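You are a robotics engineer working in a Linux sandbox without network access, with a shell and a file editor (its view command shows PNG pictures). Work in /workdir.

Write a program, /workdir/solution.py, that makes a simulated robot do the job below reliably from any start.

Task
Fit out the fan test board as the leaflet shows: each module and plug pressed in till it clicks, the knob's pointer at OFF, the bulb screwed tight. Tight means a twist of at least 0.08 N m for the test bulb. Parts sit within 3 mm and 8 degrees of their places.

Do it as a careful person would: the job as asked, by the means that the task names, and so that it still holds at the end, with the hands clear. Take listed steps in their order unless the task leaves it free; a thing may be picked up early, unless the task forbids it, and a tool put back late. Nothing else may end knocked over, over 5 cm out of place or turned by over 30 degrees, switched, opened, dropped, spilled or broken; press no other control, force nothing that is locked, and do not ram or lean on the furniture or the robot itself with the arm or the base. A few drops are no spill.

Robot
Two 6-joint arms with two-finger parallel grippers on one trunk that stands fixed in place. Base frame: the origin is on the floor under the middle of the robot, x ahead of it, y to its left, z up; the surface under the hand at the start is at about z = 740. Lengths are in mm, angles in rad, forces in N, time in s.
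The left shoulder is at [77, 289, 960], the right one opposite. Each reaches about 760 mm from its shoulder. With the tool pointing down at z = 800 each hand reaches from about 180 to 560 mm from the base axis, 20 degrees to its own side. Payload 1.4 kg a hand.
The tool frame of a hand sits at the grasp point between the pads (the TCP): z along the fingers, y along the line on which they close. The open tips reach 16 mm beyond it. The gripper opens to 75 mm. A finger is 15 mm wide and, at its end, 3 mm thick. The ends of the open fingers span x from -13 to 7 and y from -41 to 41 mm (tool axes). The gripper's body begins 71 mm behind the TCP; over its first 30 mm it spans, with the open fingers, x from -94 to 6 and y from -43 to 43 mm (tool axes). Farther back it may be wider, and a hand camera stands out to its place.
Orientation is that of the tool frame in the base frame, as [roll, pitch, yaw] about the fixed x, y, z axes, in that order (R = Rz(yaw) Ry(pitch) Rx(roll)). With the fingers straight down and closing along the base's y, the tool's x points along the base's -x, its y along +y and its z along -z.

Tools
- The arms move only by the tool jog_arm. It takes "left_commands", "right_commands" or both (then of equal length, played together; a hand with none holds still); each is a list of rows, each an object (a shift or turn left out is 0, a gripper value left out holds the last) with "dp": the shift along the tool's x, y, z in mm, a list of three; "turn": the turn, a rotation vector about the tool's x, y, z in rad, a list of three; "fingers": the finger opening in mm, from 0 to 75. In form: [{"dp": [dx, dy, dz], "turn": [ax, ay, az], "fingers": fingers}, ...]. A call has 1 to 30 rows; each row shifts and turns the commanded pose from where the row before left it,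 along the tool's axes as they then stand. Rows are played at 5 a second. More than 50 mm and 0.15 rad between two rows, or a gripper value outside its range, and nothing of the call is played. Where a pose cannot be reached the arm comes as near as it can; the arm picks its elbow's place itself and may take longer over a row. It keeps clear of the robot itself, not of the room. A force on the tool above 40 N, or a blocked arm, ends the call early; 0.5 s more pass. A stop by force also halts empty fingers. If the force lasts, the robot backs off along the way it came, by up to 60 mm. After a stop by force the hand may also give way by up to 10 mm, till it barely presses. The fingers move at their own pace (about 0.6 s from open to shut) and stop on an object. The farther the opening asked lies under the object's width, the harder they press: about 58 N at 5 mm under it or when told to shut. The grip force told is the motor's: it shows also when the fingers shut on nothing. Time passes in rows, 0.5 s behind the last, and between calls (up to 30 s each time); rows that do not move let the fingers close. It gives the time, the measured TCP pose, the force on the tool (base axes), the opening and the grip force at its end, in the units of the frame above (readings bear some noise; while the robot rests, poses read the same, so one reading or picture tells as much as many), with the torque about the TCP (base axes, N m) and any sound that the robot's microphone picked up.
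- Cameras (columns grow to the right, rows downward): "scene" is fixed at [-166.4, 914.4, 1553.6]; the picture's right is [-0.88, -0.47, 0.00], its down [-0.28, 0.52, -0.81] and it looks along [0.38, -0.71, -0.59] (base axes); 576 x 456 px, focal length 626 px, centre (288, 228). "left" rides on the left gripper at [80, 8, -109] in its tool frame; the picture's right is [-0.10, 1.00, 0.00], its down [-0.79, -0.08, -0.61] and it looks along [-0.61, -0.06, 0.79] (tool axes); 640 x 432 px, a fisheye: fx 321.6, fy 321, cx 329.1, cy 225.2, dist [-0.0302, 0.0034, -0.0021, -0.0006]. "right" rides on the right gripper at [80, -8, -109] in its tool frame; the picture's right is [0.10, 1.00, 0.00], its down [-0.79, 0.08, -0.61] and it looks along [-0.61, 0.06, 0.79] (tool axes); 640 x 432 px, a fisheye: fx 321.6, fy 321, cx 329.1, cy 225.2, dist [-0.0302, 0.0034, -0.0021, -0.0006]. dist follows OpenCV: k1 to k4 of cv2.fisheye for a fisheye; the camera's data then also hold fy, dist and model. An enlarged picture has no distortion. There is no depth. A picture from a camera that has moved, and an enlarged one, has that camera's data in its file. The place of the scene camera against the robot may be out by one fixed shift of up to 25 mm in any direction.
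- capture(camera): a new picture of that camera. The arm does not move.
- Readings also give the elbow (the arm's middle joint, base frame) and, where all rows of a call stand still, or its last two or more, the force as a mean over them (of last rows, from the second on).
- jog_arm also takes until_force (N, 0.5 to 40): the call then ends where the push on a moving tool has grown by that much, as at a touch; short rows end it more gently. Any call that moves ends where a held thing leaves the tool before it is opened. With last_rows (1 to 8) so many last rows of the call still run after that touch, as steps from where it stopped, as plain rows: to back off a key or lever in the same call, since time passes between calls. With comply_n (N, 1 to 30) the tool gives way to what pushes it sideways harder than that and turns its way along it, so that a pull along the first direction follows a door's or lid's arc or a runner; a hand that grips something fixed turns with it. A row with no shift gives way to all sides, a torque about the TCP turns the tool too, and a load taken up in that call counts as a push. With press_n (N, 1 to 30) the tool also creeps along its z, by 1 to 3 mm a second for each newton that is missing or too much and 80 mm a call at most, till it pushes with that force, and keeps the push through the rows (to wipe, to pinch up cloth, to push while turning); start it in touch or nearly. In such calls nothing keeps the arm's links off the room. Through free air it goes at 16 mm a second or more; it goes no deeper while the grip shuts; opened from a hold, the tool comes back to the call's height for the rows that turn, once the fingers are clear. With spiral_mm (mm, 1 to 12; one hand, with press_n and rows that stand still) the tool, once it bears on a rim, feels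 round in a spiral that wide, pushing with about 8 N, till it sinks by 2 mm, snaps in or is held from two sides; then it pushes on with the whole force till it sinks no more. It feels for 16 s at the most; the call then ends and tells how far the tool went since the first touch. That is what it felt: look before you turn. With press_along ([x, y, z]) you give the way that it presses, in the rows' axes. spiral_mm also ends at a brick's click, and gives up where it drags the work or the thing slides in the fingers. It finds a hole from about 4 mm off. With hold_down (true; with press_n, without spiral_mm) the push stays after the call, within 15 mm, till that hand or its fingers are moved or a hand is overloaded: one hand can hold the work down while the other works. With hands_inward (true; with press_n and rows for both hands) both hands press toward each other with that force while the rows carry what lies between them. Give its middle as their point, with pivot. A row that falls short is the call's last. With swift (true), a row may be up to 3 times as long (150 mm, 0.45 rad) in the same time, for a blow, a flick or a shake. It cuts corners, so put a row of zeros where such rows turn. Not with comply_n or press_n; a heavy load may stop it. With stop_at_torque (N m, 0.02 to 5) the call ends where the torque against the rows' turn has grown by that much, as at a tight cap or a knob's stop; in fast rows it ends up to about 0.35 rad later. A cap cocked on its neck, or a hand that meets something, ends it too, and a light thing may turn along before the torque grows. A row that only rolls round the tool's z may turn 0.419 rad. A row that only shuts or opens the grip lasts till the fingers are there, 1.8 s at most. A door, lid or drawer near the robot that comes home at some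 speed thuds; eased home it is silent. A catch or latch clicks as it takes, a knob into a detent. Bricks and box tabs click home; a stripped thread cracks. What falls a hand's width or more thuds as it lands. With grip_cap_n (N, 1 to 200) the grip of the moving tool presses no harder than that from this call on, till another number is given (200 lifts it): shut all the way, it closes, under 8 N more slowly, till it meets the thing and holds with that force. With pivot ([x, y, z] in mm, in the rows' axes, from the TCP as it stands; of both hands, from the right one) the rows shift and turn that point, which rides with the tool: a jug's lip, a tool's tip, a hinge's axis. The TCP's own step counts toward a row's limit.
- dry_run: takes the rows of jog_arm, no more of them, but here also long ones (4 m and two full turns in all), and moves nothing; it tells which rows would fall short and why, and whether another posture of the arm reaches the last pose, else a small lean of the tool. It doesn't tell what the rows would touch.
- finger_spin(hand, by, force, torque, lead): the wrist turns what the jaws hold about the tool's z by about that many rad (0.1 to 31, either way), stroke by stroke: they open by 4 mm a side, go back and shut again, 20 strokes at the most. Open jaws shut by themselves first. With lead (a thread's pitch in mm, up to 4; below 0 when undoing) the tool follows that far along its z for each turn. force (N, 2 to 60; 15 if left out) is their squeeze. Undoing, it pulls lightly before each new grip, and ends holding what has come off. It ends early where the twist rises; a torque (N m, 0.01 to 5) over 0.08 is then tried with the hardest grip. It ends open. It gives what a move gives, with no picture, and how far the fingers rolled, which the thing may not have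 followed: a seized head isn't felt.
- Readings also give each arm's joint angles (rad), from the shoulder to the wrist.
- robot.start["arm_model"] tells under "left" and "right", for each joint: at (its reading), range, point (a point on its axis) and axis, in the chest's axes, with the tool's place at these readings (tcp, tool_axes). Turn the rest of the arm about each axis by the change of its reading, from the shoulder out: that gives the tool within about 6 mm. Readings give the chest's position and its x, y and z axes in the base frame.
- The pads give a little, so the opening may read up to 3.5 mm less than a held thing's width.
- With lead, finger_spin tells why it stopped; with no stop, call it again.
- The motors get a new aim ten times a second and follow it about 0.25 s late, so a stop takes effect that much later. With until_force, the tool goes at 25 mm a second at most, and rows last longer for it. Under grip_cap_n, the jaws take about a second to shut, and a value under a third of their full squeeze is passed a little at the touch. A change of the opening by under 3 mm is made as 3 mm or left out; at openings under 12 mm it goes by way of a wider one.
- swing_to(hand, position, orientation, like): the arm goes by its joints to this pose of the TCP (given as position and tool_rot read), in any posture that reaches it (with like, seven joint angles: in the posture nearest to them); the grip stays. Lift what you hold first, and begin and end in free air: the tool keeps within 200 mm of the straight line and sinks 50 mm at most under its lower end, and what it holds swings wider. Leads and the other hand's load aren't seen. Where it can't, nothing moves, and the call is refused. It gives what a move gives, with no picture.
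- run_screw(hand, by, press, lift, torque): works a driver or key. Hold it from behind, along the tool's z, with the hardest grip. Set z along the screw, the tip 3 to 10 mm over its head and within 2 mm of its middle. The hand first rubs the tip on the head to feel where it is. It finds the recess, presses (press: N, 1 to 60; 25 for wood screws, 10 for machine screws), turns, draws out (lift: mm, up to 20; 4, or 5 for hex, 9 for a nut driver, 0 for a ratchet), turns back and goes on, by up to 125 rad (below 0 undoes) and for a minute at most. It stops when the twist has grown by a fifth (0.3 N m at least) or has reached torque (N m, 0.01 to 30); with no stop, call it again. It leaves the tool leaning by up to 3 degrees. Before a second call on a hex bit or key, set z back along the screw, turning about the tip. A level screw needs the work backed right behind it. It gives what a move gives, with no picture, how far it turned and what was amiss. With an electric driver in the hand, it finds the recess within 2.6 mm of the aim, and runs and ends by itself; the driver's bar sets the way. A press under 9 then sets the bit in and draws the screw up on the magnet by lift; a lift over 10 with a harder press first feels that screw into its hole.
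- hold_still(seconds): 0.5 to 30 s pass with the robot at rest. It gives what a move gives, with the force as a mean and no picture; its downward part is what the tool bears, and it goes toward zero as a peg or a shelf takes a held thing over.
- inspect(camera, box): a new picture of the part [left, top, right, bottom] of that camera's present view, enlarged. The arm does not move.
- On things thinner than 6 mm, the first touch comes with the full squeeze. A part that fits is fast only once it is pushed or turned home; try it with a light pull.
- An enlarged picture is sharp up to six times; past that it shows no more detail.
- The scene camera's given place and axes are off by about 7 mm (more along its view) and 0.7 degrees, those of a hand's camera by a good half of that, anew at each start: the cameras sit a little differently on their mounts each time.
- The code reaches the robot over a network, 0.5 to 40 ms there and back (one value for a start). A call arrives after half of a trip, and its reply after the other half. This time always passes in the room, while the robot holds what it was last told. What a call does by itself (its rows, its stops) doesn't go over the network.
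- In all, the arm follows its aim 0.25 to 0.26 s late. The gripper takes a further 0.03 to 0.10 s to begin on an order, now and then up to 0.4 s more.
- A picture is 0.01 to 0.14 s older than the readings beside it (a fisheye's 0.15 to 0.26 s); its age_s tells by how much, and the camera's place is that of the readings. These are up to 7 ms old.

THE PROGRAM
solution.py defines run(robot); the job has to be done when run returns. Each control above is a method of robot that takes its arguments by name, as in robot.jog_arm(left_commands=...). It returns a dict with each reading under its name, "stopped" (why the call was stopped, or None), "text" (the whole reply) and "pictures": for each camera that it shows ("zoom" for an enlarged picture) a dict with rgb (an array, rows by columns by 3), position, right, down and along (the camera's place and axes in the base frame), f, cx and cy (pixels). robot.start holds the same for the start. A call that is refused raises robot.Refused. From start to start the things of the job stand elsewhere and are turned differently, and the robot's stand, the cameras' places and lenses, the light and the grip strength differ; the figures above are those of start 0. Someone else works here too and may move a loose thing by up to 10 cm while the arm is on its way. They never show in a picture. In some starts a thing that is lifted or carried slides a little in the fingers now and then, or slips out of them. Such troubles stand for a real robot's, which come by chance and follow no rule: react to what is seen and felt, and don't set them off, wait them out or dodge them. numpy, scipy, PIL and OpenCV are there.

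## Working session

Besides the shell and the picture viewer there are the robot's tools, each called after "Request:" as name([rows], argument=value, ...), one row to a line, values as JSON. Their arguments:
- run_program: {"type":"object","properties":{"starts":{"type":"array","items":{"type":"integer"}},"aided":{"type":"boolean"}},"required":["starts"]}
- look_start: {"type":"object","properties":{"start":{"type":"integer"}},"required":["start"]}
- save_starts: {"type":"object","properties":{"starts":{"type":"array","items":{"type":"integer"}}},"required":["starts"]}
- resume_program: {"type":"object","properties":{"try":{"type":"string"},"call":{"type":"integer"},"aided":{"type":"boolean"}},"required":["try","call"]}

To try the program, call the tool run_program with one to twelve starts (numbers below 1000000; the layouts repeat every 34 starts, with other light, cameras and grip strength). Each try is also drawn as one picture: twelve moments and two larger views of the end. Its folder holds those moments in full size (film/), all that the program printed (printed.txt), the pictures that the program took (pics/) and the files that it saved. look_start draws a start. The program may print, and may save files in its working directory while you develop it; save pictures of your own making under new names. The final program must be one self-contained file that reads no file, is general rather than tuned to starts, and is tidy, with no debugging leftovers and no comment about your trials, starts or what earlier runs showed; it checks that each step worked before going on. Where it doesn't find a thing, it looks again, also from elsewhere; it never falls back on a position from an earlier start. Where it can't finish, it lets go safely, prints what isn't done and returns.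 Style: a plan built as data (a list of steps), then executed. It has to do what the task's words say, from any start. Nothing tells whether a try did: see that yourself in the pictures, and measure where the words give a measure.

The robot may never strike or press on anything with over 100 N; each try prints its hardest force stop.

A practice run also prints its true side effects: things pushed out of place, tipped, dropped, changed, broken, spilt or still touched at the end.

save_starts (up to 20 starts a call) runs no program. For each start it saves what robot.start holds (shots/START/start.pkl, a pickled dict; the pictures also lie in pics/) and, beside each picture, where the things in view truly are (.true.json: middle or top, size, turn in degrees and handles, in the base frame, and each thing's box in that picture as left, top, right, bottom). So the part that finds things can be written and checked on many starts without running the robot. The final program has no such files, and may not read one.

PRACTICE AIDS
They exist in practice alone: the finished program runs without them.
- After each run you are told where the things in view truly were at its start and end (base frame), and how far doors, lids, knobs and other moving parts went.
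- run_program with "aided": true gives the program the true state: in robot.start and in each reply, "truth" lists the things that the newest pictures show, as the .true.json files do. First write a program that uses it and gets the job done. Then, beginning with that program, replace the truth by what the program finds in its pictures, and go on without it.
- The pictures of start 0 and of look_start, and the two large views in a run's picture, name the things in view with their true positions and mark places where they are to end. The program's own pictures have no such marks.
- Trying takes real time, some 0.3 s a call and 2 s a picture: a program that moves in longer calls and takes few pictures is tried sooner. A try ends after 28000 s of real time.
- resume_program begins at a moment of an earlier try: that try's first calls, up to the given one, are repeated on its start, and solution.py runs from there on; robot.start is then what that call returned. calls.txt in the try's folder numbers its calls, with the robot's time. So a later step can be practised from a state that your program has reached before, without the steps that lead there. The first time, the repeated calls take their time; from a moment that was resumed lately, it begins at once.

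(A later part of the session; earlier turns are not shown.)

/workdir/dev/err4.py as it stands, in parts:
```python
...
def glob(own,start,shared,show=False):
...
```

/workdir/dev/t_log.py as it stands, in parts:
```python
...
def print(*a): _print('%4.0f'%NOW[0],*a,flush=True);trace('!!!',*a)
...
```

Request:
run_program(starts=[30,31,32,33,97,70,72,77,78,80])

```text
start 30: the program ran to its end; ended at 1404 s after 817 calls; force stops 0; side effects: none; picture: runs/043_start30/film.png
truly, at the start (base frame, mm): bulb holder middle [484.0, 394.0, 763.0], turned -115.0 degrees; capacitor socket middle [257.0, 94.0, 753.0], turned 115.0 degrees; two-pin socket middle [381.0, -391.0, 753.0], turned -117.0 degrees; three-pin socket middle [351.0, 367.0, 753.0], turned 55.0 degrees; main switch middle [527.0, -90.0, 755.0], turned 169.0 degrees; fuse base middle [527.0, 148.0, 753.0], turned -18.0 degrees; pilot lamp middle [288.0, -354.0, 756.0], turned 8.0 degrees; rocker switch middle [334.0, 260.0, 755.0], turned 142.0 degrees; rocker switch middle [530.0, 284.0, 755.0], turned -23.0 degrees; rocker switch middle [269.0, 192.0, 755.0], turned 70.0 degrees; fan regulator middle [231.0, 357.0, 759.0], turned -175.0 degrees; test bulb middle [584.0, -186.0, 776.0], turned -119.0 degrees; fuse carrier middle [197.0, -260.0, 749.0], turned 122.0 degrees; regulator knob middle [328.0, -68.0, 749.0], turned 21.0 degrees; test capacitor middle [221.0, -38.0, 752.0], turned 157.0 degrees; test capacitor middle [471.0, -311.0, 752.0], turned -148.0 degrees
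truly, at the end (base frame, mm): bulb holder middle [461.0, 182.0, 787.0], turned -90.0 degrees; capacitor socket middle [461.0, 102.0, 778.0], turned 90.0 degrees; two-pin socket middle [461.0, 26.0, 778.0], turned -90.0 degrees; three-pin socket middle [461.0, -38.0, 778.0], turned -90.0 degrees; main switch middle [391.0, 194.0, 780.0], turned -90.0 degrees; fuse base middle [391.0, 158.0, 778.0], turned -90.0 degrees; pilot lamp middle [391.0, 122.0, 780.0], turned -90.0 degrees; rocker switch middle [391.0, 51.0, 779.0], turned 90.0 degrees; rocker switch middle [391.0, 20.0, 780.0], turned -90.0 degrees; rocker switch middle [391.0, 82.0, 779.0], turned -90.0 degrees; fan regulator middle [391.0, -38.0, 783.0], turned -90.0 degrees; test bulb middle [461.0, 182.0, 828.0], turned -118.0 degrees; fuse carrier middle [391.0, 158.0, 795.0], turned 90.0 degrees; regulator knob middle [391.0, -38.0, 801.0], turned -89.0 degrees; test capacitor middle [461.0, 121.0, 807.0], turned 90.0 degrees; test capacitor middle [461.0, 83.0, 807.0], turned 90.0 degrees
capacitor: the left arm was stopped: it can't go there
All parts are fitted.

start 31: the program ran to its end; ended at 1592 s after 926 calls; force stops 1, the hardest at 40 N; side effects: none; picture: runs/043_start31/film.png
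truly, at the start (base frame, mm): bulb holder middle [535.0, 386.0, 763.0], turned 137.0 degrees; capacitor socket middle [401.0, 248.0, 753.0], turned 65.0 degrees; two-pin socket middle [335.0, -170.0, 753.0], turned -59.0 degrees; three-pin socket middle [363.0, 349.0, 753.0], turned 174.0 degrees; main switch middle [291.0, 372.0, 755.0], turned 7.0 degrees; fuse base middle [626.0, 216.0, 753.0], turned -65.0 degrees; pilot lamp middle [383.0, -82.0, 756.0], turned 97.0 degrees; rocker switch middle [477.0, 304.0, 755.0], turned -27.0 degrees; rocker switch middle [326.0, 228.0, 755.0], turned 103.0 degrees; rocker switch middle [316.0, 77.0, 755.0], turned -65.0 degrees; fan regulator middle [363.0, 143.0, 759.0], turned 178.0 degrees; test bulb middle [712.0, -308.0, 759.0], turned -101.0 degrees; fuse carrier middle [401.0, 43.0, 749.0], turned 55.0 degrees; regulator knob middle [551.0, -362.0, 749.0], turned -120.0 degrees; test capacitor middle [368.0, 99.0, 752.0], turned -117.0 degrees; test capacitor middle [399.0, -384.0, 752.0], turned -34.0 degrees
truly, at the end (base frame, mm): bulb holder middle [561.0, 182.0, 787.0], turned 90.0 degrees; capacitor socket middle [561.0, 102.0, 778.0], turned 90.0 degrees; two-pin socket middle [561.0, 26.0, 778.0], turned -90.0 degrees; three-pin socket middle [561.0, -38.0, 778.0], turned -90.0 degrees; main switch middle [491.0, 194.0, 779.0], turned -90.0 degrees; fuse base middle [491.0, 158.0, 778.0], turned -90.0 degrees; pilot lamp middle [491.0, 122.0, 780.0], turned 90.0 degrees; rocker switch middle [491.0, 20.0, 780.0], turned -90.0 degrees; rocker switch middle [491.0, 51.0, 779.0], turned 90.0 degrees; rocker switch middle [491.0, 82.0, 779.0], turned -90.0 degrees; fan regulator middle [491.0, -38.0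, 783.0], turned -90.0 degrees; test bulb middle [561.0, 182.0, 828.0], turned 123.0 degrees; fuse carrier middle [491.0, 158.0, 795.0], turned 90.0 degrees; regulator knob middle [491.0, -38.0, 801.0], turned -89.0 degrees; test capacitor middle [561.0, 121.0, 807.0], turned 90.0 degrees; test capacitor middle [561.0, 83.0, 807.0], turned 90.0 degrees
All parts are fitted.

start 32: the program ran to its end; ended at 1423 s after 821 calls; force stops 0; side effects: none; picture: runs/043_start32/film.png
truly, at the start (base frame, mm): bulb holder middle [381.0, 244.0, 763.0], turned 0.0 degrees; capacitor socket middle [573.0, 92.0, 753.0], turned 90.0 degrees; two-pin socket middle [334.0, -332.0, 753.0], turned -12.0 degrees; three-pin socket middle [413.0, 135.0, 753.0], turned -55.0 degrees; main switch middle [283.0, 193.0, 755.0], turned -50.0 degrees; fuse base middle [302.0, 111.0, 753.0], turned 135.0 degrees; pilot lamp middle [326.0, -392.0, 756.0], turned 88.0 degrees; rocker switch middle [254.0, -94.0, 755.0], turned 91.0 degrees; rocker switch middle [301.0, -178.0, 755.0], turned 31.0 degrees; rocker switch middle [368.0, -496.0, 755.0], turned 95.0 degrees; fan regulator middle [337.0, 28.0, 759.0], turned 127.0 degrees; test bulb middle [650.0, -389.0, 776.0], turned 156.0 degrees; fuse carrier middle [488.0, -489.0, 749.0], turned 134.0 degrees; regulator knob middle [618.0, -486.0, 749.0], turned -56.0 degrees; test capacitor middle [385.0, -288.0, 752.0], turned -40.0 degrees; test capacitor middle [584.0, -217.0, 752.0], turned -138.0 degrees
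truly, at the end (base frame, mm): bulb holder middle [511.0, 32.0, 787.0], turned 90.0 degrees; capacitor socket middle [511.0, -48.0, 778.0], turned 91.0 degrees; two-pin socket middle [511.0, -124.0, 778.0], turned 90.0 degrees; three-pin socket middle [511.0, -188.0, 778.0], turned -90.0 degrees; main switch middle [441.0, 44.0, 779.0], turned -90.0 degrees; fuse base middle [441.0, 8.0, 778.0], turned 90.0 degrees; pilot lamp middle [441.0, -28.0, 780.0], turned -90.0 degrees; rocker switch middle [441.0, -68.0, 779.0], turned 90.0 degrees; rocker switch middle [441.0, -99.0, 779.0], turned 90.0 degrees; rocker switch middle [441.0, -130.0, 780.0], turned -90.0 degrees; fan regulator middle [441.0, -188.0, 783.0], turned -90.0 degrees; test bulb middle [511.0, 32.0, 828.0], turned 156.0 degrees; fuse carrier middle [441.0, 8.0, 795.0], turned -90.0 degrees; regulator knob middle [441.0, -188.0, 801.0], turned -90.0 degrees; test capacitor middle [510.0, -29.0, 807.0], turned -89.0 degrees; test capacitor middle [511.0, -67.0, 807.0], turned -89.0 degrees
bulb holder: the bulb holder isn't where it was
capacitor socket: the left arm was stopped: stopped in row 7 (left hand): the held thing left the tool; the commanded pose is now the measured one
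All parts are fitted.

start 33: the program ran to its end; ended at 1369 s after 793 calls; force stops 0; side effects: none; picture: runs/043_start33/film.png
truly, at the start (base frame, mm): bulb holder middle [670.0, 257.0, 763.0], turned -140.0 degrees; capacitor socket middle [538.0, 236.0, 753.0], turned 15.0 degrees; two-pin socket middle [365.0, -300.0, 753.0], turned -72.0 degrees; three-pin socket middle [445.0, 180.0, 753.0], turned -101.0 degrees; main switch middle [409.0, 22.0, 755.0], turned -130.0 degrees; fuse base middle [410.0, 271.0, 753.0], turned 0.0 degrees; pilot lamp middle [415.0, -470.0, 756.0], turned 66.0 degrees; rocker switch middle [406.0, -47.0, 755.0], turned -6.0 degrees; rocker switch middle [353.0, -73.0, 755.0], turned 172.0 degrees; rocker switch middle [343.0, -191.0, 755.0], turned 150.0 degrees; fan regulator middle [326.0, 97.0, 759.0], turned -16.0 degrees; test bulb middle [628.0, -186.0, 776.0], turned 98.0 degrees; fuse carrier middle [487.0, -204.0, 749.0], turned -96.0 degrees; regulator knob middle [668.0, -419.0, 749.0], turned 100.0 degrees; test capacitor middle [704.0, -286.0, 752.0], turned -136.0 degrees; test capacitor middle [294.0, -403.0, 752.0], turned 135.0 degrees
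truly, at the end (base frame, mm): bulb holder middle [561.0, 82.0, 787.0], turned -90.0 degrees; capacitor socket middle [561.0, 2.0, 778.0], turned -90.0 degrees; two-pin socket middle [561.0, -74.0, 778.0], turned -90.0 degrees; three-pin socket middle [561.0, -138.0, 778.0], turned -90.0 degrees; main switch middle [491.0, 94.0, 779.0], turned -90.0 degrees; fuse base middle [491.0, 58.0, 778.0], turned -90.0 degrees; pilot lamp middle [491.0, 22.0, 780.0], turned -90.0 degrees; rocker switch middle [491.0, -80.0, 779.0], turned 90.0 degrees; rocker switch middle [491.0, -49.0, 779.0], turned -90.0 degrees; rocker switch middle [491.0, -18.0, 779.0], turned 90.0 degrees; fan regulator middle [491.0, -138.0, 783.0], turned -90.0 degrees; test bulb middle [561.0, 82.0, 828.0], turned 95.0 degrees; fuse carrier middle [491.0, 58.0, 795.0], turned 90.0 degrees; regulator knob middle [491.0, -138.0, 801.0], turned -89.0 degrees; test capacitor middle [561.0, -17.0, 807.0], turned 90.0 degrees; test capacitor middle [561.0, 21.0, 807.0], turned -90.0 degrees
main switch: the main switch isn't where it was
All parts are fitted.

start 97: the program ran to its end; ended at 1505 s after 885 calls; force stops 1, the hardest at 40 N; side effects: none; picture: runs/043_start97/film.png
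truly, at the start (base frame, mm): bulb holder middle [538.0, 337.0, 763.0], turned -129.0 degrees; capacitor socket middle [304.0, 373.0, 753.0], turned -163.0 degrees; two-pin socket middle [288.0, -196.0, 753.0], turned 61.0 degrees; three-pin socket middle [326.0, 201.0, 753.0], turned -164.0 degrees; main switch middle [272.0, -300.0, 755.0], turned -91.0 degrees; fuse base middle [417.0, 275.0, 753.0], turned -138.0 degrees; pilot lamp middle [296.0, -125.0, 756.0], turned 74.0 degrees; rocker switch middle [321.0, 19.0, 755.0], turned -38.0 degrees; rocker switch middle [298.0, -44.0, 755.0], turned -77.0 degrees; rocker switch middle [357.0, -287.0, 755.0], turned -99.0 degrees; fan regulator middle [422.0, 363.0, 759.0], turned -128.0 degrees; test bulb middle [667.0, -236.0, 776.0], turned 101.0 degrees; fuse carrier middle [579.0, 130.0, 749.0], turned 67.0 degrees; regulator knob middle [361.0, -215.0, 749.0], turned 156.0 degrees; test capacitor middle [476.0, -312.0, 752.0], turned 108.0 degrees; test capacitor middle [376.0, -121.0, 752.0], turned -162.0 degrees
truly, at the end (base frame, mm): bulb holder middle [511.0, 182.0, 787.0], turned -90.0 degrees; capacitor socket middle [511.0, 102.0, 778.0], turned 90.0 degrees; two-pin socket middle [511.0, 26.0, 778.0], turned 90.0 degrees; three-pin socket middle [511.0, -38.0, 778.0], turned -90.0 degrees; main switch middle [441.0, 194.0, 780.0], turned -90.0 degrees; fuse base middle [441.0, 158.0, 778.0], turned -90.0 degrees; pilot lamp middle [441.0, 122.0, 780.0], turned 90.0 degrees; rocker switch middle [441.0, 51.0, 779.0], turned -90.0 degrees; rocker switch middle [441.0, 82.0, 779.0], turned -90.0 degrees; rocker switch middle [441.0, 20.0, 779.0], turned -90.0 degrees; fan regulator middle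 [441.0, -38.0, 783.0], turned -90.0 degrees; test bulb middle [511.0, 182.0, 828.0], turned 119.0 degrees; fuse carrier middle [441.0, 158.0, 795.0], turned 90.0 degrees; regulator knob middle [441.0, -38.0, 801.0], turned -89.0 degrees; test capacitor middle [511.0, 83.0, 807.0], turned 90.0 degrees; test capacitor middle [511.0, 121.0, 807.0], turned 90.0 degrees
fan regulator: the fan regulator isn't where it was
All parts are fitted.

start 70: the program ran to its end; ended at 1497 s after 855 calls; force stops 0; side effects: none; picture: runs/043_start70/film.png
truly, at the start (base frame, mm): bulb holder middle [466.0, 267.0, 763.0], turned -1.0 degrees; capacitor socket middle [264.0, 295.0, 753.0], turned -105.0 degrees; two-pin socket middle [271.0, -91.0, 753.0], turned -121.0 degrees; three-pin socket middle [306.0, 129.0, 753.0], turned 26.0 degrees; main switch middle [234.0, 143.0, 755.0], turned -45.0 degrees; fuse base middle [336.0, -23.0, 753.0], turned 0.0 degrees; pilot lamp middle [275.0, -21.0, 756.0], turned 125.0 degrees; rocker switch middle [306.0, -218.0, 755.0], turned 160.0 degrees; rocker switch middle [525.0, -41.0, 755.0], turned 11.0 degrees; rocker switch middle [270.0, 46.0, 755.0], turned 52.0 degrees; fan regulator middle [340.0, 222.0, 759.0], turned -62.0 degrees; test bulb middle [466.0, -287.0, 782.0], turned -99.0 degrees; fuse carrier middle [589.0, -273.0, 749.0], turned -35.0 degrees; regulator knob middle [365.0, -418.0, 749.0], turned 21.0 degrees; test capacitor middle [271.0, -161.0, 752.0], turned 29.0 degrees; test capacitor middle [422.0, -359.0, 752.0], turned 113.0 degrees
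truly, at the end (base frame, mm): bulb holder middle [461.0, 132.0, 787.0], turned -90.0 degrees; capacitor socket middle [461.0, 52.0, 778.0], turned -90.0 degrees; two-pin socket middle [461.0, -24.0, 778.0], turned -90.0 degrees; three-pin socket middle [461.0, -88.0, 778.0], turned -90.0 degrees; main switch middle [391.0, 144.0, 780.0], turned -90.0 degrees; fuse base middle [391.0, 108.0, 778.0], turned -90.0 degrees; pilot lamp middle [391.0, 72.0, 780.0], turned 90.0 degrees; rocker switch middle [391.0, 1.0, 779.0], turned -90.0 degrees; rocker switch middle [391.0, -30.0, 779.0], turned 90.0 degrees; rocker switch middle [391.0, 32.0, 779.0], turned 90.0 degrees; fan regulator middle [391.0, -88.0, 783.0], turned -90.0 degrees; test bulb middle [461.0, 132.0, 828.0], turned -99.0 degrees; fuse carrier middle [391.0, 108.0, 795.0], turned 90.0 degrees; regulator knob middle [391.0, -88.0, 801.0], turned -88.0 degrees; test capacitor middle [461.0, 71.0, 807.0], turned 90.0 degrees; test capacitor middle [461.0, 33.0, 807.0], turned 90.0 degrees
capacitor socket: the left arm was stopped: stopped in row 13 (left hand): the held thing left the tool; the commanded pose is now the measured one
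capacitor socket: out of reach
All parts are fitted.

start 72: the program ran to its end; ended at 1385 s after 813 calls; force stops 1, the hardest at 40 N; side effects: none; picture: runs/043_start72/film.png
truly, at the start (base frame, mm): bulb holder middle [341.0, 132.0, 763.0], turned 56.0 degrees; capacitor socket middle [437.0, 287.0, 753.0], turned 120.0 degrees; two-pin socket middle [264.0, -324.0, 753.0], turned -174.0 degrees; three-pin socket middle [545.0, 297.0, 753.0], turned 169.0 degrees; main switch middle [338.0, 39.0, 755.0], turned -83.0 degrees; fuse base middle [310.0, 334.0, 753.0], turned 111.0 degrees; pilot lamp middle [722.0, -215.0, 756.0], turned -89.0 degrees; rocker switch middle [320.0, 210.0, 755.0], turned -123.0 degrees; rocker switch middle [575.0, 121.0, 755.0], turned 72.0 degrees; rocker switch middle [274.0, 37.0, 755.0], turned 172.0 degrees; fan regulator middle [431.0, 384.0, 759.0], turned 111.0 degrees; test bulb middle [350.0, -208.0, 776.0], turned 131.0 degrees; fuse carrier middle [445.0, -363.0, 749.0], turned -180.0 degrees; regulator knob middle [313.0, -135.0, 749.0], turned -53.0 degrees; test capacitor middle [482.0, -279.0, 759.0], turned -1.0 degrees; test capacitor middle [487.0, -118.0, 752.0], turned -57.0 degrees
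truly, at the end (base frame, mm): bulb holder middle [511.0, 182.0, 787.0], turned 90.0 degrees; capacitor socket middle [511.0, 102.0, 778.0], turned 90.0 degrees; two-pin socket middle [511.0, 26.0, 778.0], turned -90.0 degrees; three-pin socket middle [511.0, -38.0, 778.0], turned -90.0 degrees; main switch middle [441.0, 194.0, 779.0], turned -90.0 degrees; fuse base middle [441.0, 158.0, 778.0], turned 90.0 degrees; pilot lamp middle [441.0, 122.0, 780.0], turned -90.0 degrees; rocker switch middle [441.0, 51.0, 780.0], turned 90.0 degrees; rocker switch middle [441.0, 20.0, 779.0], turned 90.0 degrees; rocker switch middle [441.0, 82.0, 779.0], turned 90.0 degrees; fan regulator middle [441.0, -38.0, 783.0], turned -90.0 degrees; test bulb middle [511.0, 182.0, 828.0], turned 125.0 degrees; fuse carrier middle [441.0, 158.0, 795.0], turned -90.0 degrees; regulator knob middle [441.0, -38.0, 801.0], turned -90.0 degrees; test capacitor middle [511.0, 121.0, 807.0], turned 90.0 degrees; test capacitor middle [511.0, 83.0, 807.0], turned -90.0 degrees
All parts are fitted.

start 77: the program ran to its end; ended at 1599 s after 921 calls; force stops 1, the hardest at 40 N; side effects: none; picture: runs/043_start77/film.png
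truly, at the start (base frame, mm): bulb holder middle [568.0, 291.0, 763.0], turned -77.0 degrees; capacitor socket middle [578.0, 198.0, 753.0], turned -74.0 degrees; two-pin socket middle [319.0, 51.0, 753.0], turned -114.0 degrees; three-pin socket middle [478.0, 389.0, 753.0], turned 9.0 degrees; main switch middle [327.0, 227.0, 755.0], turned -73.0 degrees; fuse base middle [273.0, 368.0, 753.0], turned 35.0 degrees; pilot lamp middle [271.0, -318.0, 756.0], turned -163.0 degrees; rocker switch middle [275.0, 153.0, 755.0], turned -63.0 degrees; rocker switch middle [569.0, 15.0, 755.0], turned 18.0 degrees; rocker switch middle [352.0, -95.0, 755.0], turned 98.0 degrees; fan regulator middle [370.0, 289.0, 759.0], turned -175.0 degrees; test bulb middle [620.0, -205.0, 776.0], turned -43.0 degrees; fuse carrier middle [372.0, -322.0, 749.0], turned -115.0 degrees; regulator knob middle [536.0, -368.0, 749.0], turned -20.0 degrees; test capacitor middle [489.0, -266.0, 752.0], turned 156.0 degrees; test capacitor middle [389.0, -266.0, 752.0], turned -162.0 degrees
truly, at the end (base frame, mm): bulb holder middle [511.0, 182.0, 787.0], turned -90.0 degrees; capacitor socket middle [511.0, 102.0, 778.0], turned -90.0 degrees; two-pin socket middle [511.0, 26.0, 778.0], turned -90.0 degrees; three-pin socket middle [511.0, -38.0, 778.0], turned -90.0 degrees; main switch middle [441.0, 194.0, 779.0], turned -90.0 degrees; fuse base middle [441.0, 158.0, 778.0], turned 90.0 degrees; pilot lamp middle [441.0, 122.0, 780.0], turned 90.0 degrees; rocker switch middle [441.0, 82.0, 779.0], turned -90.0 degrees; rocker switch middle [441.0, 20.0, 779.0], turned -90.0 degrees; rocker switch middle [441.0, 51.0, 779.0], turned 90.0 degrees; fan regulator middle [441.0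, -38.0, 783.0], turned -90.0 degrees; test bulb middle [511.0, 182.0, 828.0], turned -42.0 degrees; fuse carrier middle [440.0, 158.0, 795.0], turned -90.0 degrees; regulator knob middle [441.0, -38.0, 801.0], turned -91.0 degrees; test capacitor middle [511.0, 83.0, 807.0], turned -90.0 degrees; test capacitor middle [511.0, 121.0, 807.0], turned 90.0 degrees
All parts are fitted.

start 78: the program ran to its end; ended at 1588 s after 969 calls; force stops 0; side effects: none; picture: runs/043_start78/film.png
truly, at the start (base frame, mm): bulb holder middle [605.0, 245.0, 763.0], turned -123.0 degrees; capacitor socket middle [453.0, 310.0, 753.0], turned 166.0 degrees; two-pin socket middle [424.0, 73.0, 753.0], turned 114.0 degrees; three-pin socket middle [547.0, 342.0, 753.0], turned -142.0 degrees; main switch middle [414.0, 145.0, 755.0], turned -7.0 degrees; fuse base middle [323.0, -65.0, 753.0], turned 6.0 degrees; pilot lamp middle [388.0, -97.0, 756.0], turned -69.0 degrees; rocker switch middle [324.0, 148.0, 755.0], turned -52.0 degrees; rocker switch middle [398.0, -159.0, 755.0], turned 141.0 degrees; rocker switch middle [364.0, 82.0, 755.0], turned -9.0 degrees; fan regulator middle [362.0, 287.0, 759.0], turned 91.0 degrees; test bulb middle [593.0, -272.0, 782.0], turned -91.0 degrees; fuse carrier middle [522.0, -364.0, 749.0], turned -1.0 degrees; regulator knob middle [311.0, -146.0, 749.0], turned -51.0 degrees; test capacitor middle [405.0, -52.0, 752.0], turned 55.0 degrees; test capacitor middle [460.0, -372.0, 752.0], turned -77.0 degrees
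truly, at the end (base frame, mm): bulb holder middle [561.0, 182.0, 787.0], turned -90.0 degrees; capacitor socket middle [561.0, 102.0, 778.0], turned -90.0 degrees; two-pin socket middle [561.0, 26.0, 778.0], turned 90.0 degrees; three-pin socket middle [561.0, -38.0, 778.0], turned -90.0 degrees; main switch middle [491.0, 194.0, 779.0], turned -90.0 degrees; fuse base middle [491.0, 158.0, 778.0], turned 90.0 degrees; pilot lamp middle [491.0, 122.0, 780.0], turned -90.0 degrees; rocker switch middle [491.0, 82.0, 779.0], turned -90.0 degrees; rocker switch middle [491.0, 20.0, 779.0], turned -91.0 degrees; rocker switch middle [491.0, 51.0, 779.0], turned -90.0 degrees; fan regulator middle [491.0, -38.0, 783.0], turned -90.0 degrees; test bulb middle [561.0, 182.0, 828.0], turned -64.0 degrees; fuse carrier middle [491.0, 158.0, 795.0], turned 90.0 degrees; regulator knob middle [491.0, -38.0, 801.0], turned -90.0 degrees; test capacitor middle [561.0, 121.0, 807.0], turned 90.0 degrees; test capacitor middle [561.0, 83.0, 807.0], turned 90.0 degrees
All parts are fitted.

start 80: the program ran to its end; ended at 1605 s after 979 calls; force stops 0; side effects: none; picture: runs/043_start80/film.png
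truly, at the start (base frame, mm): bulb holder middle [602.0, 219.0, 763.0], turned -66.0 degrees; capacitor socket middle [477.0, 165.0, 753.0], turned 43.0 degrees; two-pin socket middle [344.0, -160.0, 753.0], turned 176.0 degrees; three-pin socket middle [491.0, 253.0, 753.0], turned -60.0 degrees; main switch middle [367.0, -26.0, 755.0], turned -97.0 degrees; fuse base middle [292.0, 162.0, 753.0], turned -95.0 degrees; pilot lamp middle [360.0, -84.0, 756.0], turned -39.0 degrees; rocker switch middle [413.0, -149.0, 755.0], turned -97.0 degrees; rocker switch middle [369.0, 222.0, 755.0], turned -94.0 degrees; rocker switch middle [638.0, -158.0, 755.0], turned 156.0 degrees; fan regulator middle [360.0, 94.0, 759.0], turned 65.0 degrees; test bulb middle [608.0, -430.0, 776.0], turned -143.0 degrees; fuse carrier middle [534.0, -417.0, 749.0], turned 34.0 degrees; regulator knob middle [413.0, -364.0, 749.0], turned 107.0 degrees; test capacitor middle [308.0, -178.0, 752.0], turned 20.0 degrees; test capacitor middle [403.0, -210.0, 752.0], turned -1.0 degrees
truly, at the end (base frame, mm): bulb holder middle [561.0, 82.0, 787.0], turned -90.0 degrees; capacitor socket middle [561.0, 2.0, 778.0], turned 90.0 degrees; two-pin socket middle [561.0, -74.0, 778.0], turned 90.0 degrees; three-pin socket middle [561.0, -138.0, 778.0], turned -90.0 degrees; main switch middle [491.0, 94.0, 779.0], turned -90.0 degrees; fuse base middle [491.0, 58.0, 778.0], turned -90.0 degrees; pilot lamp middle [491.0, 22.0, 780.0], turned -90.0 degrees; rocker switch middle [491.0, -49.0, 779.0], turned -90.0 degrees; rocker switch middle [491.0, -18.0, 780.0], turned -90.0 degrees; rocker switch middle [491.0, -80.0, 779.0], turned -90.0 degrees; fan regulator middle [491.0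, -138.0, 783.0], turned -90.0 degrees; test bulb middle [561.0, 82.0, 828.0], turned -114.0 degrees; fuse carrier middle [491.0, 58.0, 795.0], turned -90.0 degrees; regulator knob middle [491.0, -138.0, 801.0], turned -90.0 degrees; test capacitor middle [561.0, 21.0, 807.0], turned -90.0 degrees; test capacitor middle [561.0, -17.0, 807.0], turned -90.0 degrees
bulb: the fingers can't get round the bulb
bulb: the fingers can't get round the bulb
knob: the fingers can't get round the knob
All parts are fitted.
```

```bash
cd /workdir && cmp solution.py tmp/final1.py && echo same && python3 -m dev.e1 043; ls runs | grep 043
```

```text
same
043_start30
043_start31
043_start32
043_start33
043_start70
043_start72
043_start77
043_start78
043_start80
043_start97
```

View /workdir/tmp/m.png

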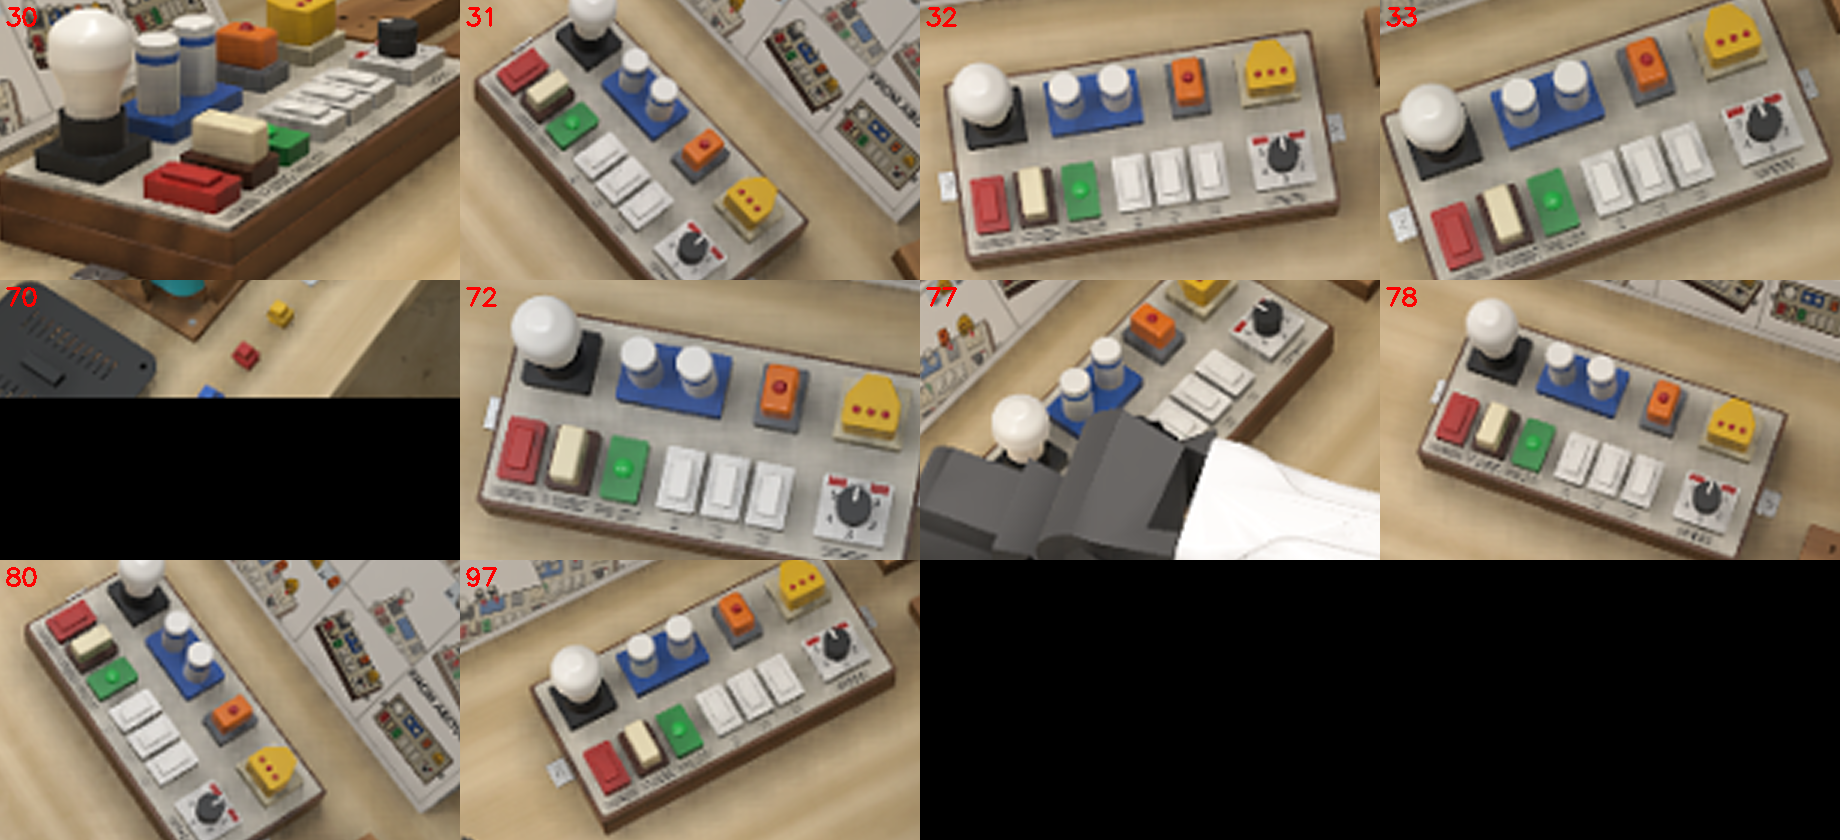

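```bash
cd /workdir && ls runs/043_start70 runs/043_start70/film runs/043_start77/film; ls runs/043_start70/pics | tail -8; ls runs/043_start77/pics | tail -8; cat runs/043_start70/printed.txt | tail -30; echo ----; cat runs/043_start77/printed.txt | tail -30
```

```text
runs/043_start70:
calls.txt
film
film.png
pics
printed.txt
solution.py

runs/043_start70/film:
00_0s.png
01_40s.png
02_89s.png
03_177s.png
04_264s.png
05_371s.png
06_513s.png
07_708s.png
08_922s.png
09_1138s.png
10_1333s.png
11_1497s.png

runs/043_start77/film:
00_0s.png
01_39s.png
02_97s.png
03_148s.png
04_265s.png
05_367s.png
06_559s.png
07_779s.png
08_961s.png
09_1126s.png
10_1387s.png
11_1599s.png
885_zoom.json
885_zoom.png
890_zoom.json
890_zoom.png
893_zoom.json
893_zoom.png
899_zoom.json
899_zoom.png
959_zoom.json
959_zoom.png
964_zoom.json
964_zoom.png
967_zoom.json
967_zoom.png
971_zoom.json
971_zoom.png
capacitor socket: the left arm was stopped: stopped in row 13 (left hand): the held thing left the tool; the commanded pose is now the measured one
capacitor socket: out of reach
All parts are fitted.
----
All parts are fitted.
```

View /workdir/runs/043_start70/film.png

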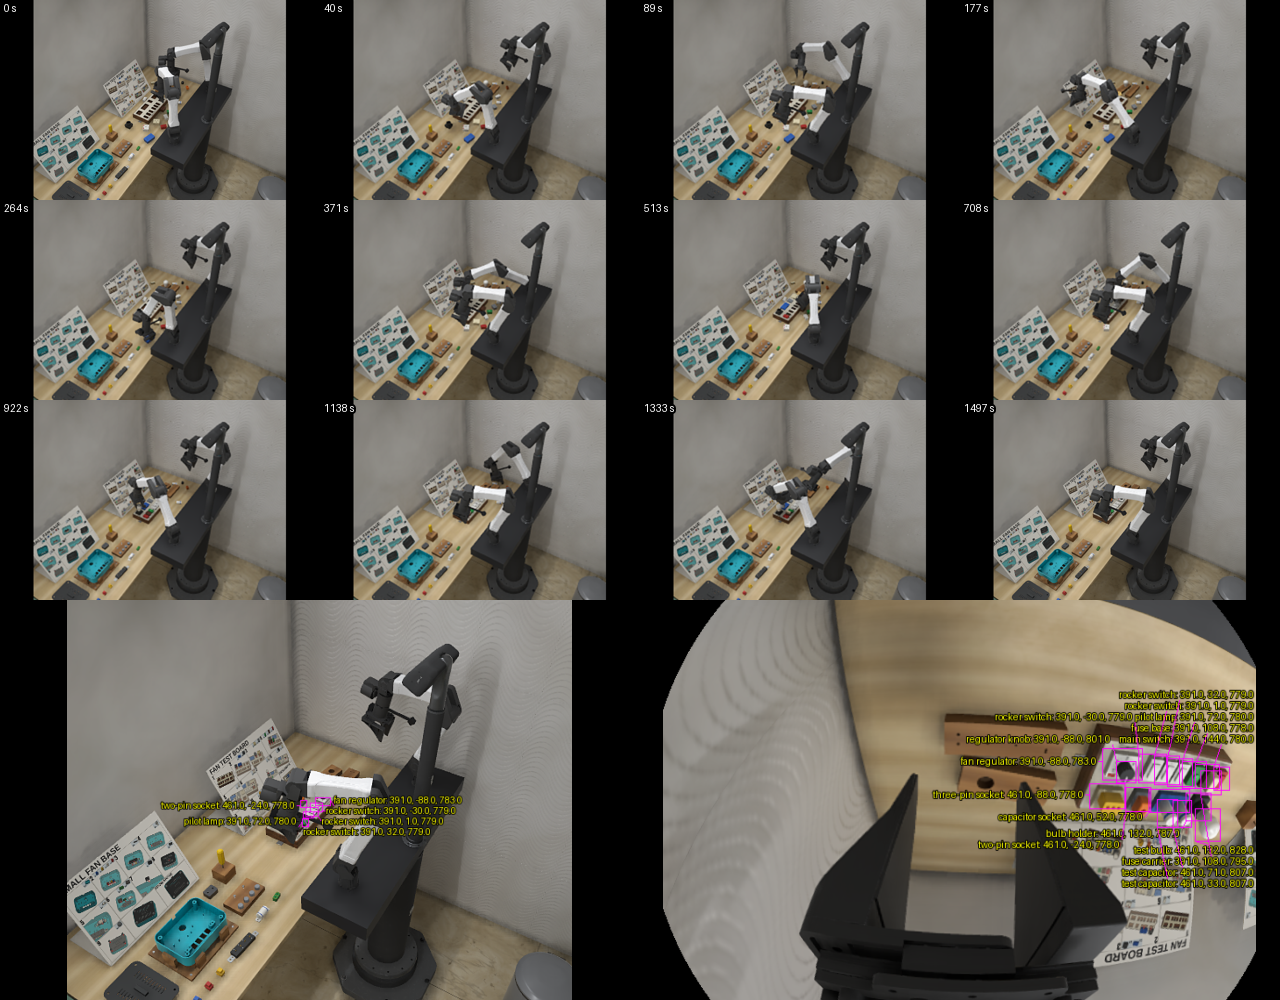

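View /workdir/runs/043_start77/film.png

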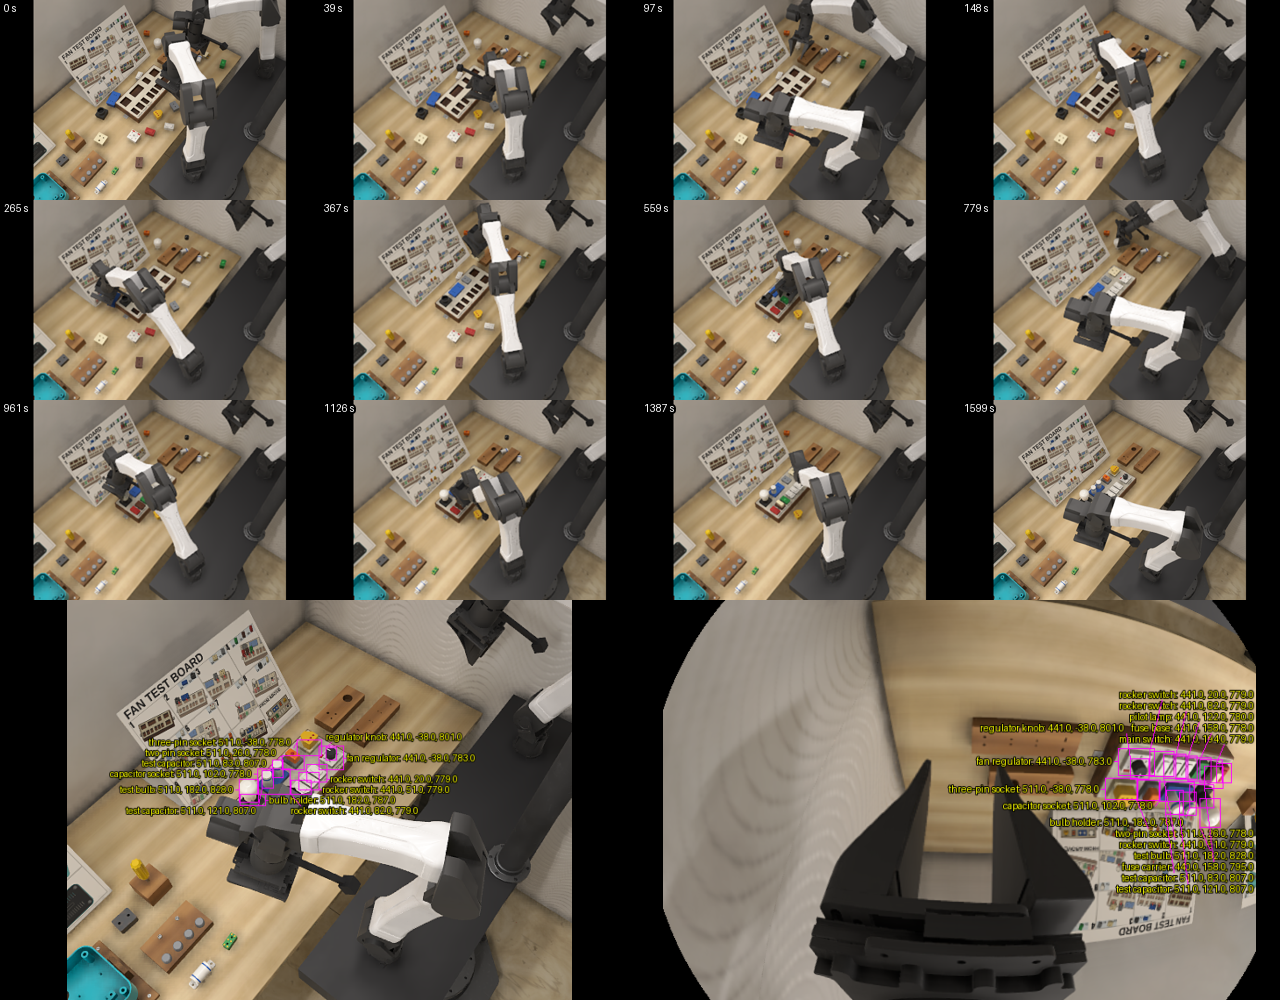

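```bash
cd /workdir && python3 - <<'E'
import glob,cv2,numpy as np,os
rows=[]
for s in (70,77):
    fs=sorted(glob.glob(f'runs/043_start{s}/pics/*.png'),key=lambda p:int(os.path.basename(p).split('_')[0]))[-4:]
    r=[]
    for f in fs:
        im=cv2.imread(f); k=min(450/im.shape[1],400/im.shape[0]); im=cv2.resize(im,None,fx=k,fy=k,interpolation=cv2.INTER_AREA)
        c=np.zeros((400,450,3),np.uint8); c[:im.shape[0],:im.shape[1]]=im
        cv2.putText(c,f'{s} {os.path.basename(f)}',(5,20),0,0.6,(0,0,255),2); r.append(c)
    rows.append(np.hstack(r))
cv2.imwrite('tmp/m2.png',np.vstack(rows))
E
for s in 30 31 32 33 70 72 77 78 80 97; do echo "== $s"; cat runs/043_start$s/printed.txt; done
```

```text
== 30
capacitor: the left arm was stopped: it can't go there
All parts are fitted.
== 31
All parts are fitted.
== 32
bulb holder: the bulb holder isn't where it was
capacitor socket: the left arm was stopped: stopped in row 7 (left hand): the held thing left the tool; the commanded pose is now the measured one
All parts are fitted.
== 33
main switch: the main switch isn't where it was
All parts are fitted.
== 70
capacitor socket: the left arm was stopped: stopped in row 13 (left hand): the held thing left the tool; the commanded pose is now the measured one
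capacitor socket: out of reach
All parts are fitted.
== 72
All parts are fitted.
== 77
All parts are fitted.
== 78
All parts are fitted.
== 80
bulb: the fingers can't get round the bulb
bulb: the fingers can't get round the bulb
knob: the fingers can't get round the knob
All parts are fitted.
== 97
fan regulator: the fan regulator isn't where it was
All parts are fitted.
```

View /workdir/tmp/m2.png

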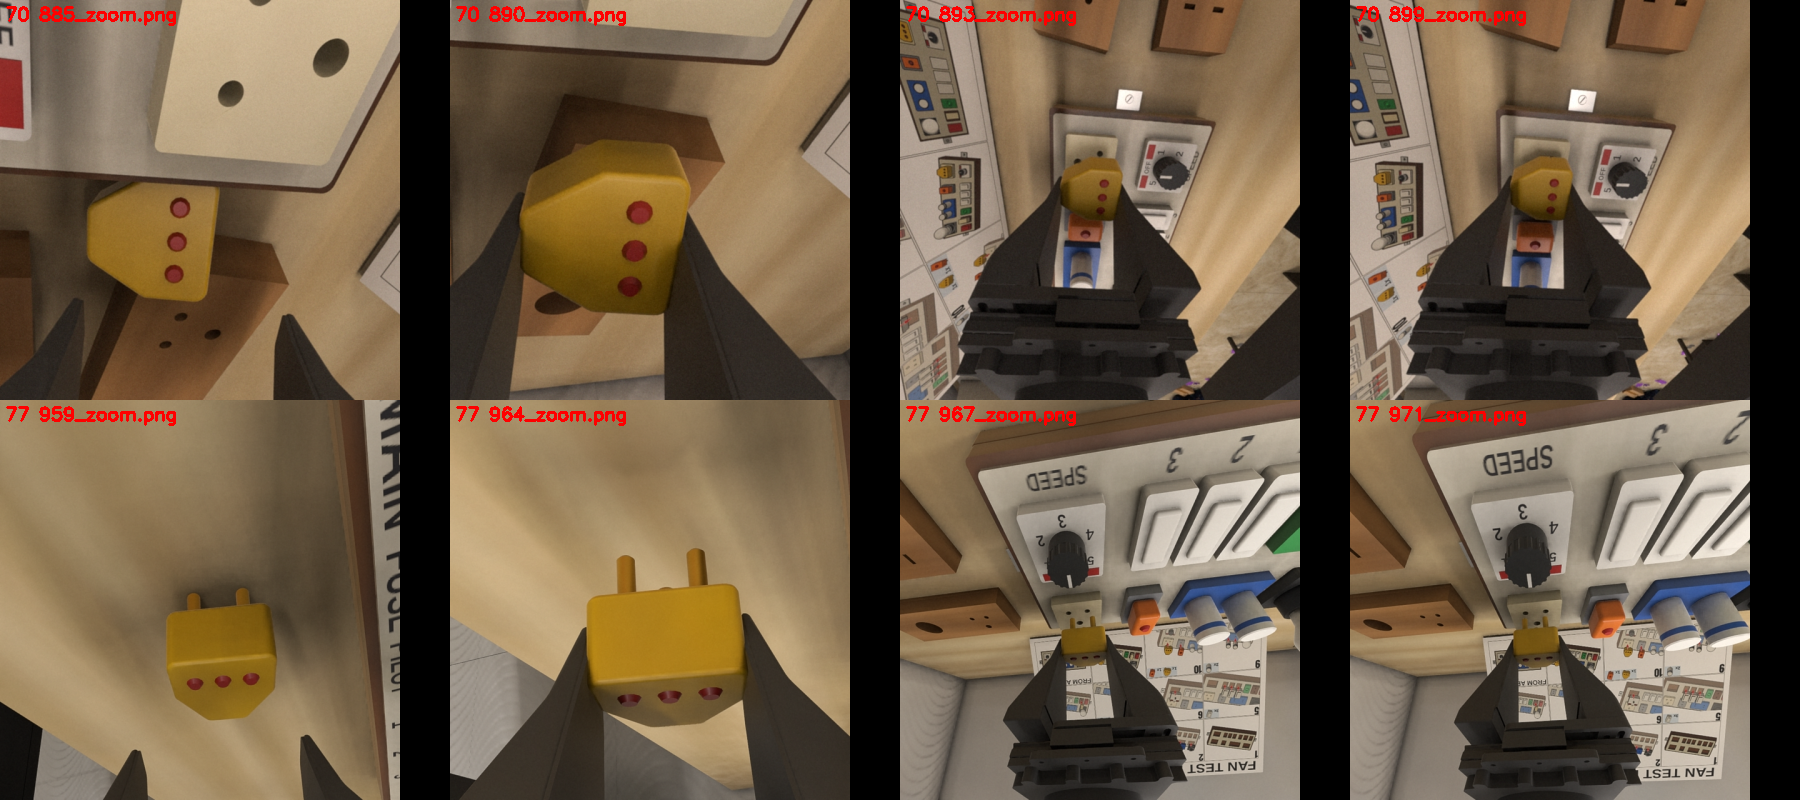

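```bash
cd /workdir && for s in 70 77; do echo "== $s"; tail -14 runs/043_start$s/calls.txt | cut -c1-260; done; python3 - <<'E'
import cv2,numpy as np
a=cv2.imread('/workdir/runs/043_start70/film.png')[700:870,1060:1260]
b=cv2.imread('/workdir/runs/043_start77/film.png')[700:870,1060:1260]
c=cv2.imread('/workdir/runs/043_start77/film/11_1599s.png'); print(c.shape)
c=c[110:212,190:310]
cv2.imwrite('/workdir/tmp/m3.png',np.hstack([cv2.resize(x,(600,510),interpolation=cv2.INTER_CUBIC) for x in (a,b,c)]))
E
```

```text
== 70
842 1476.0 s inspect
843 1477.2 s jog_arm
844 1478.4 s jog_arm
845 1479.5 s jog_arm
846 1481.0 s jog_arm
847 1482.5 s jog_arm
848 1484.5 s jog_arm
849 1486.0 s jog_arm
850 1487.5 s jog_arm
851 1488.7 s jog_arm
852 1489.6 s jog_arm
853 1491.7 s jog_arm
854 1496.1 s jog_arm
855 1496.8 s swing_to
== 77
908 1578.4 s jog_arm
909 1579.5 s jog_arm
910 1579.5 s inspect
911 1580.8 s jog_arm
912 1582.3 s jog_arm
913 1583.8 s jog_arm
914 1585.6 s jog_arm
915 1587.5 s jog_arm
916 1589.2 s jog_arm
917 1590.5 s jog_arm
918 1591.5 s jog_arm
919 1593.6 s jog_arm
920 1598.4 s jog_arm
921 1599.1 s swing_to
(400, 640, 3)
```

View /workdir/tmp/m3.png

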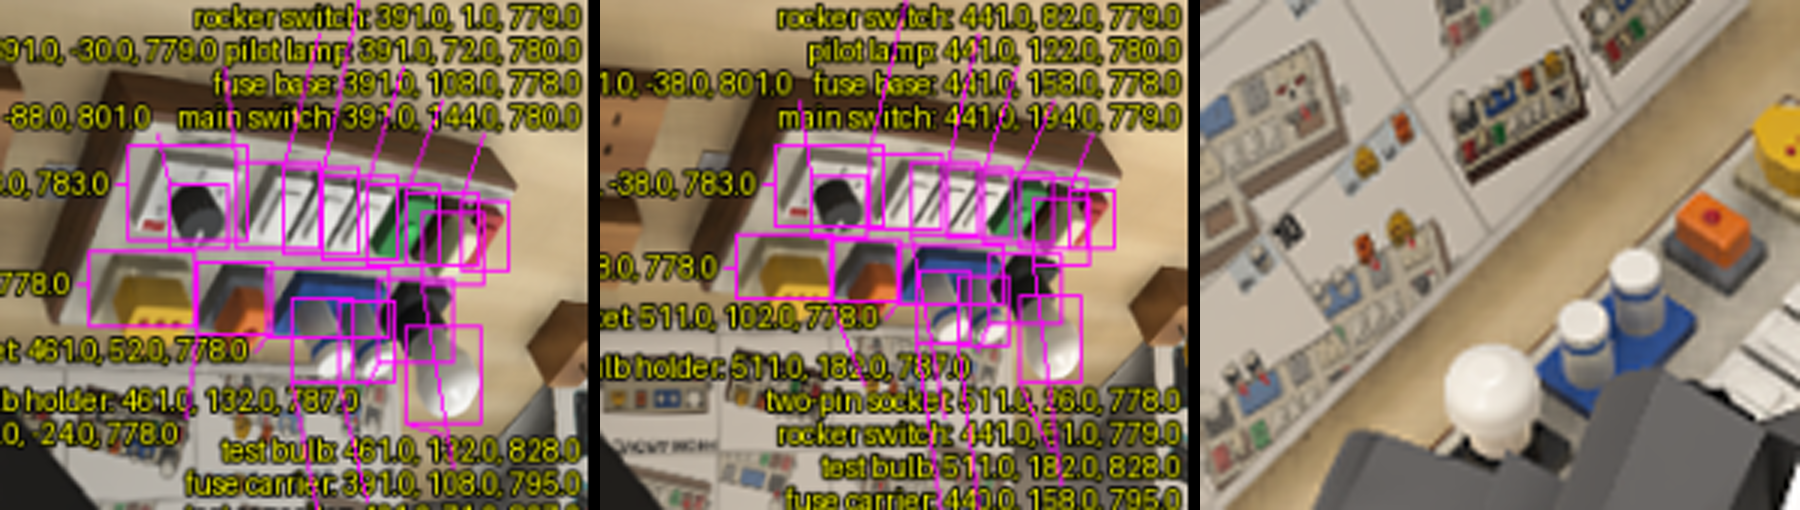

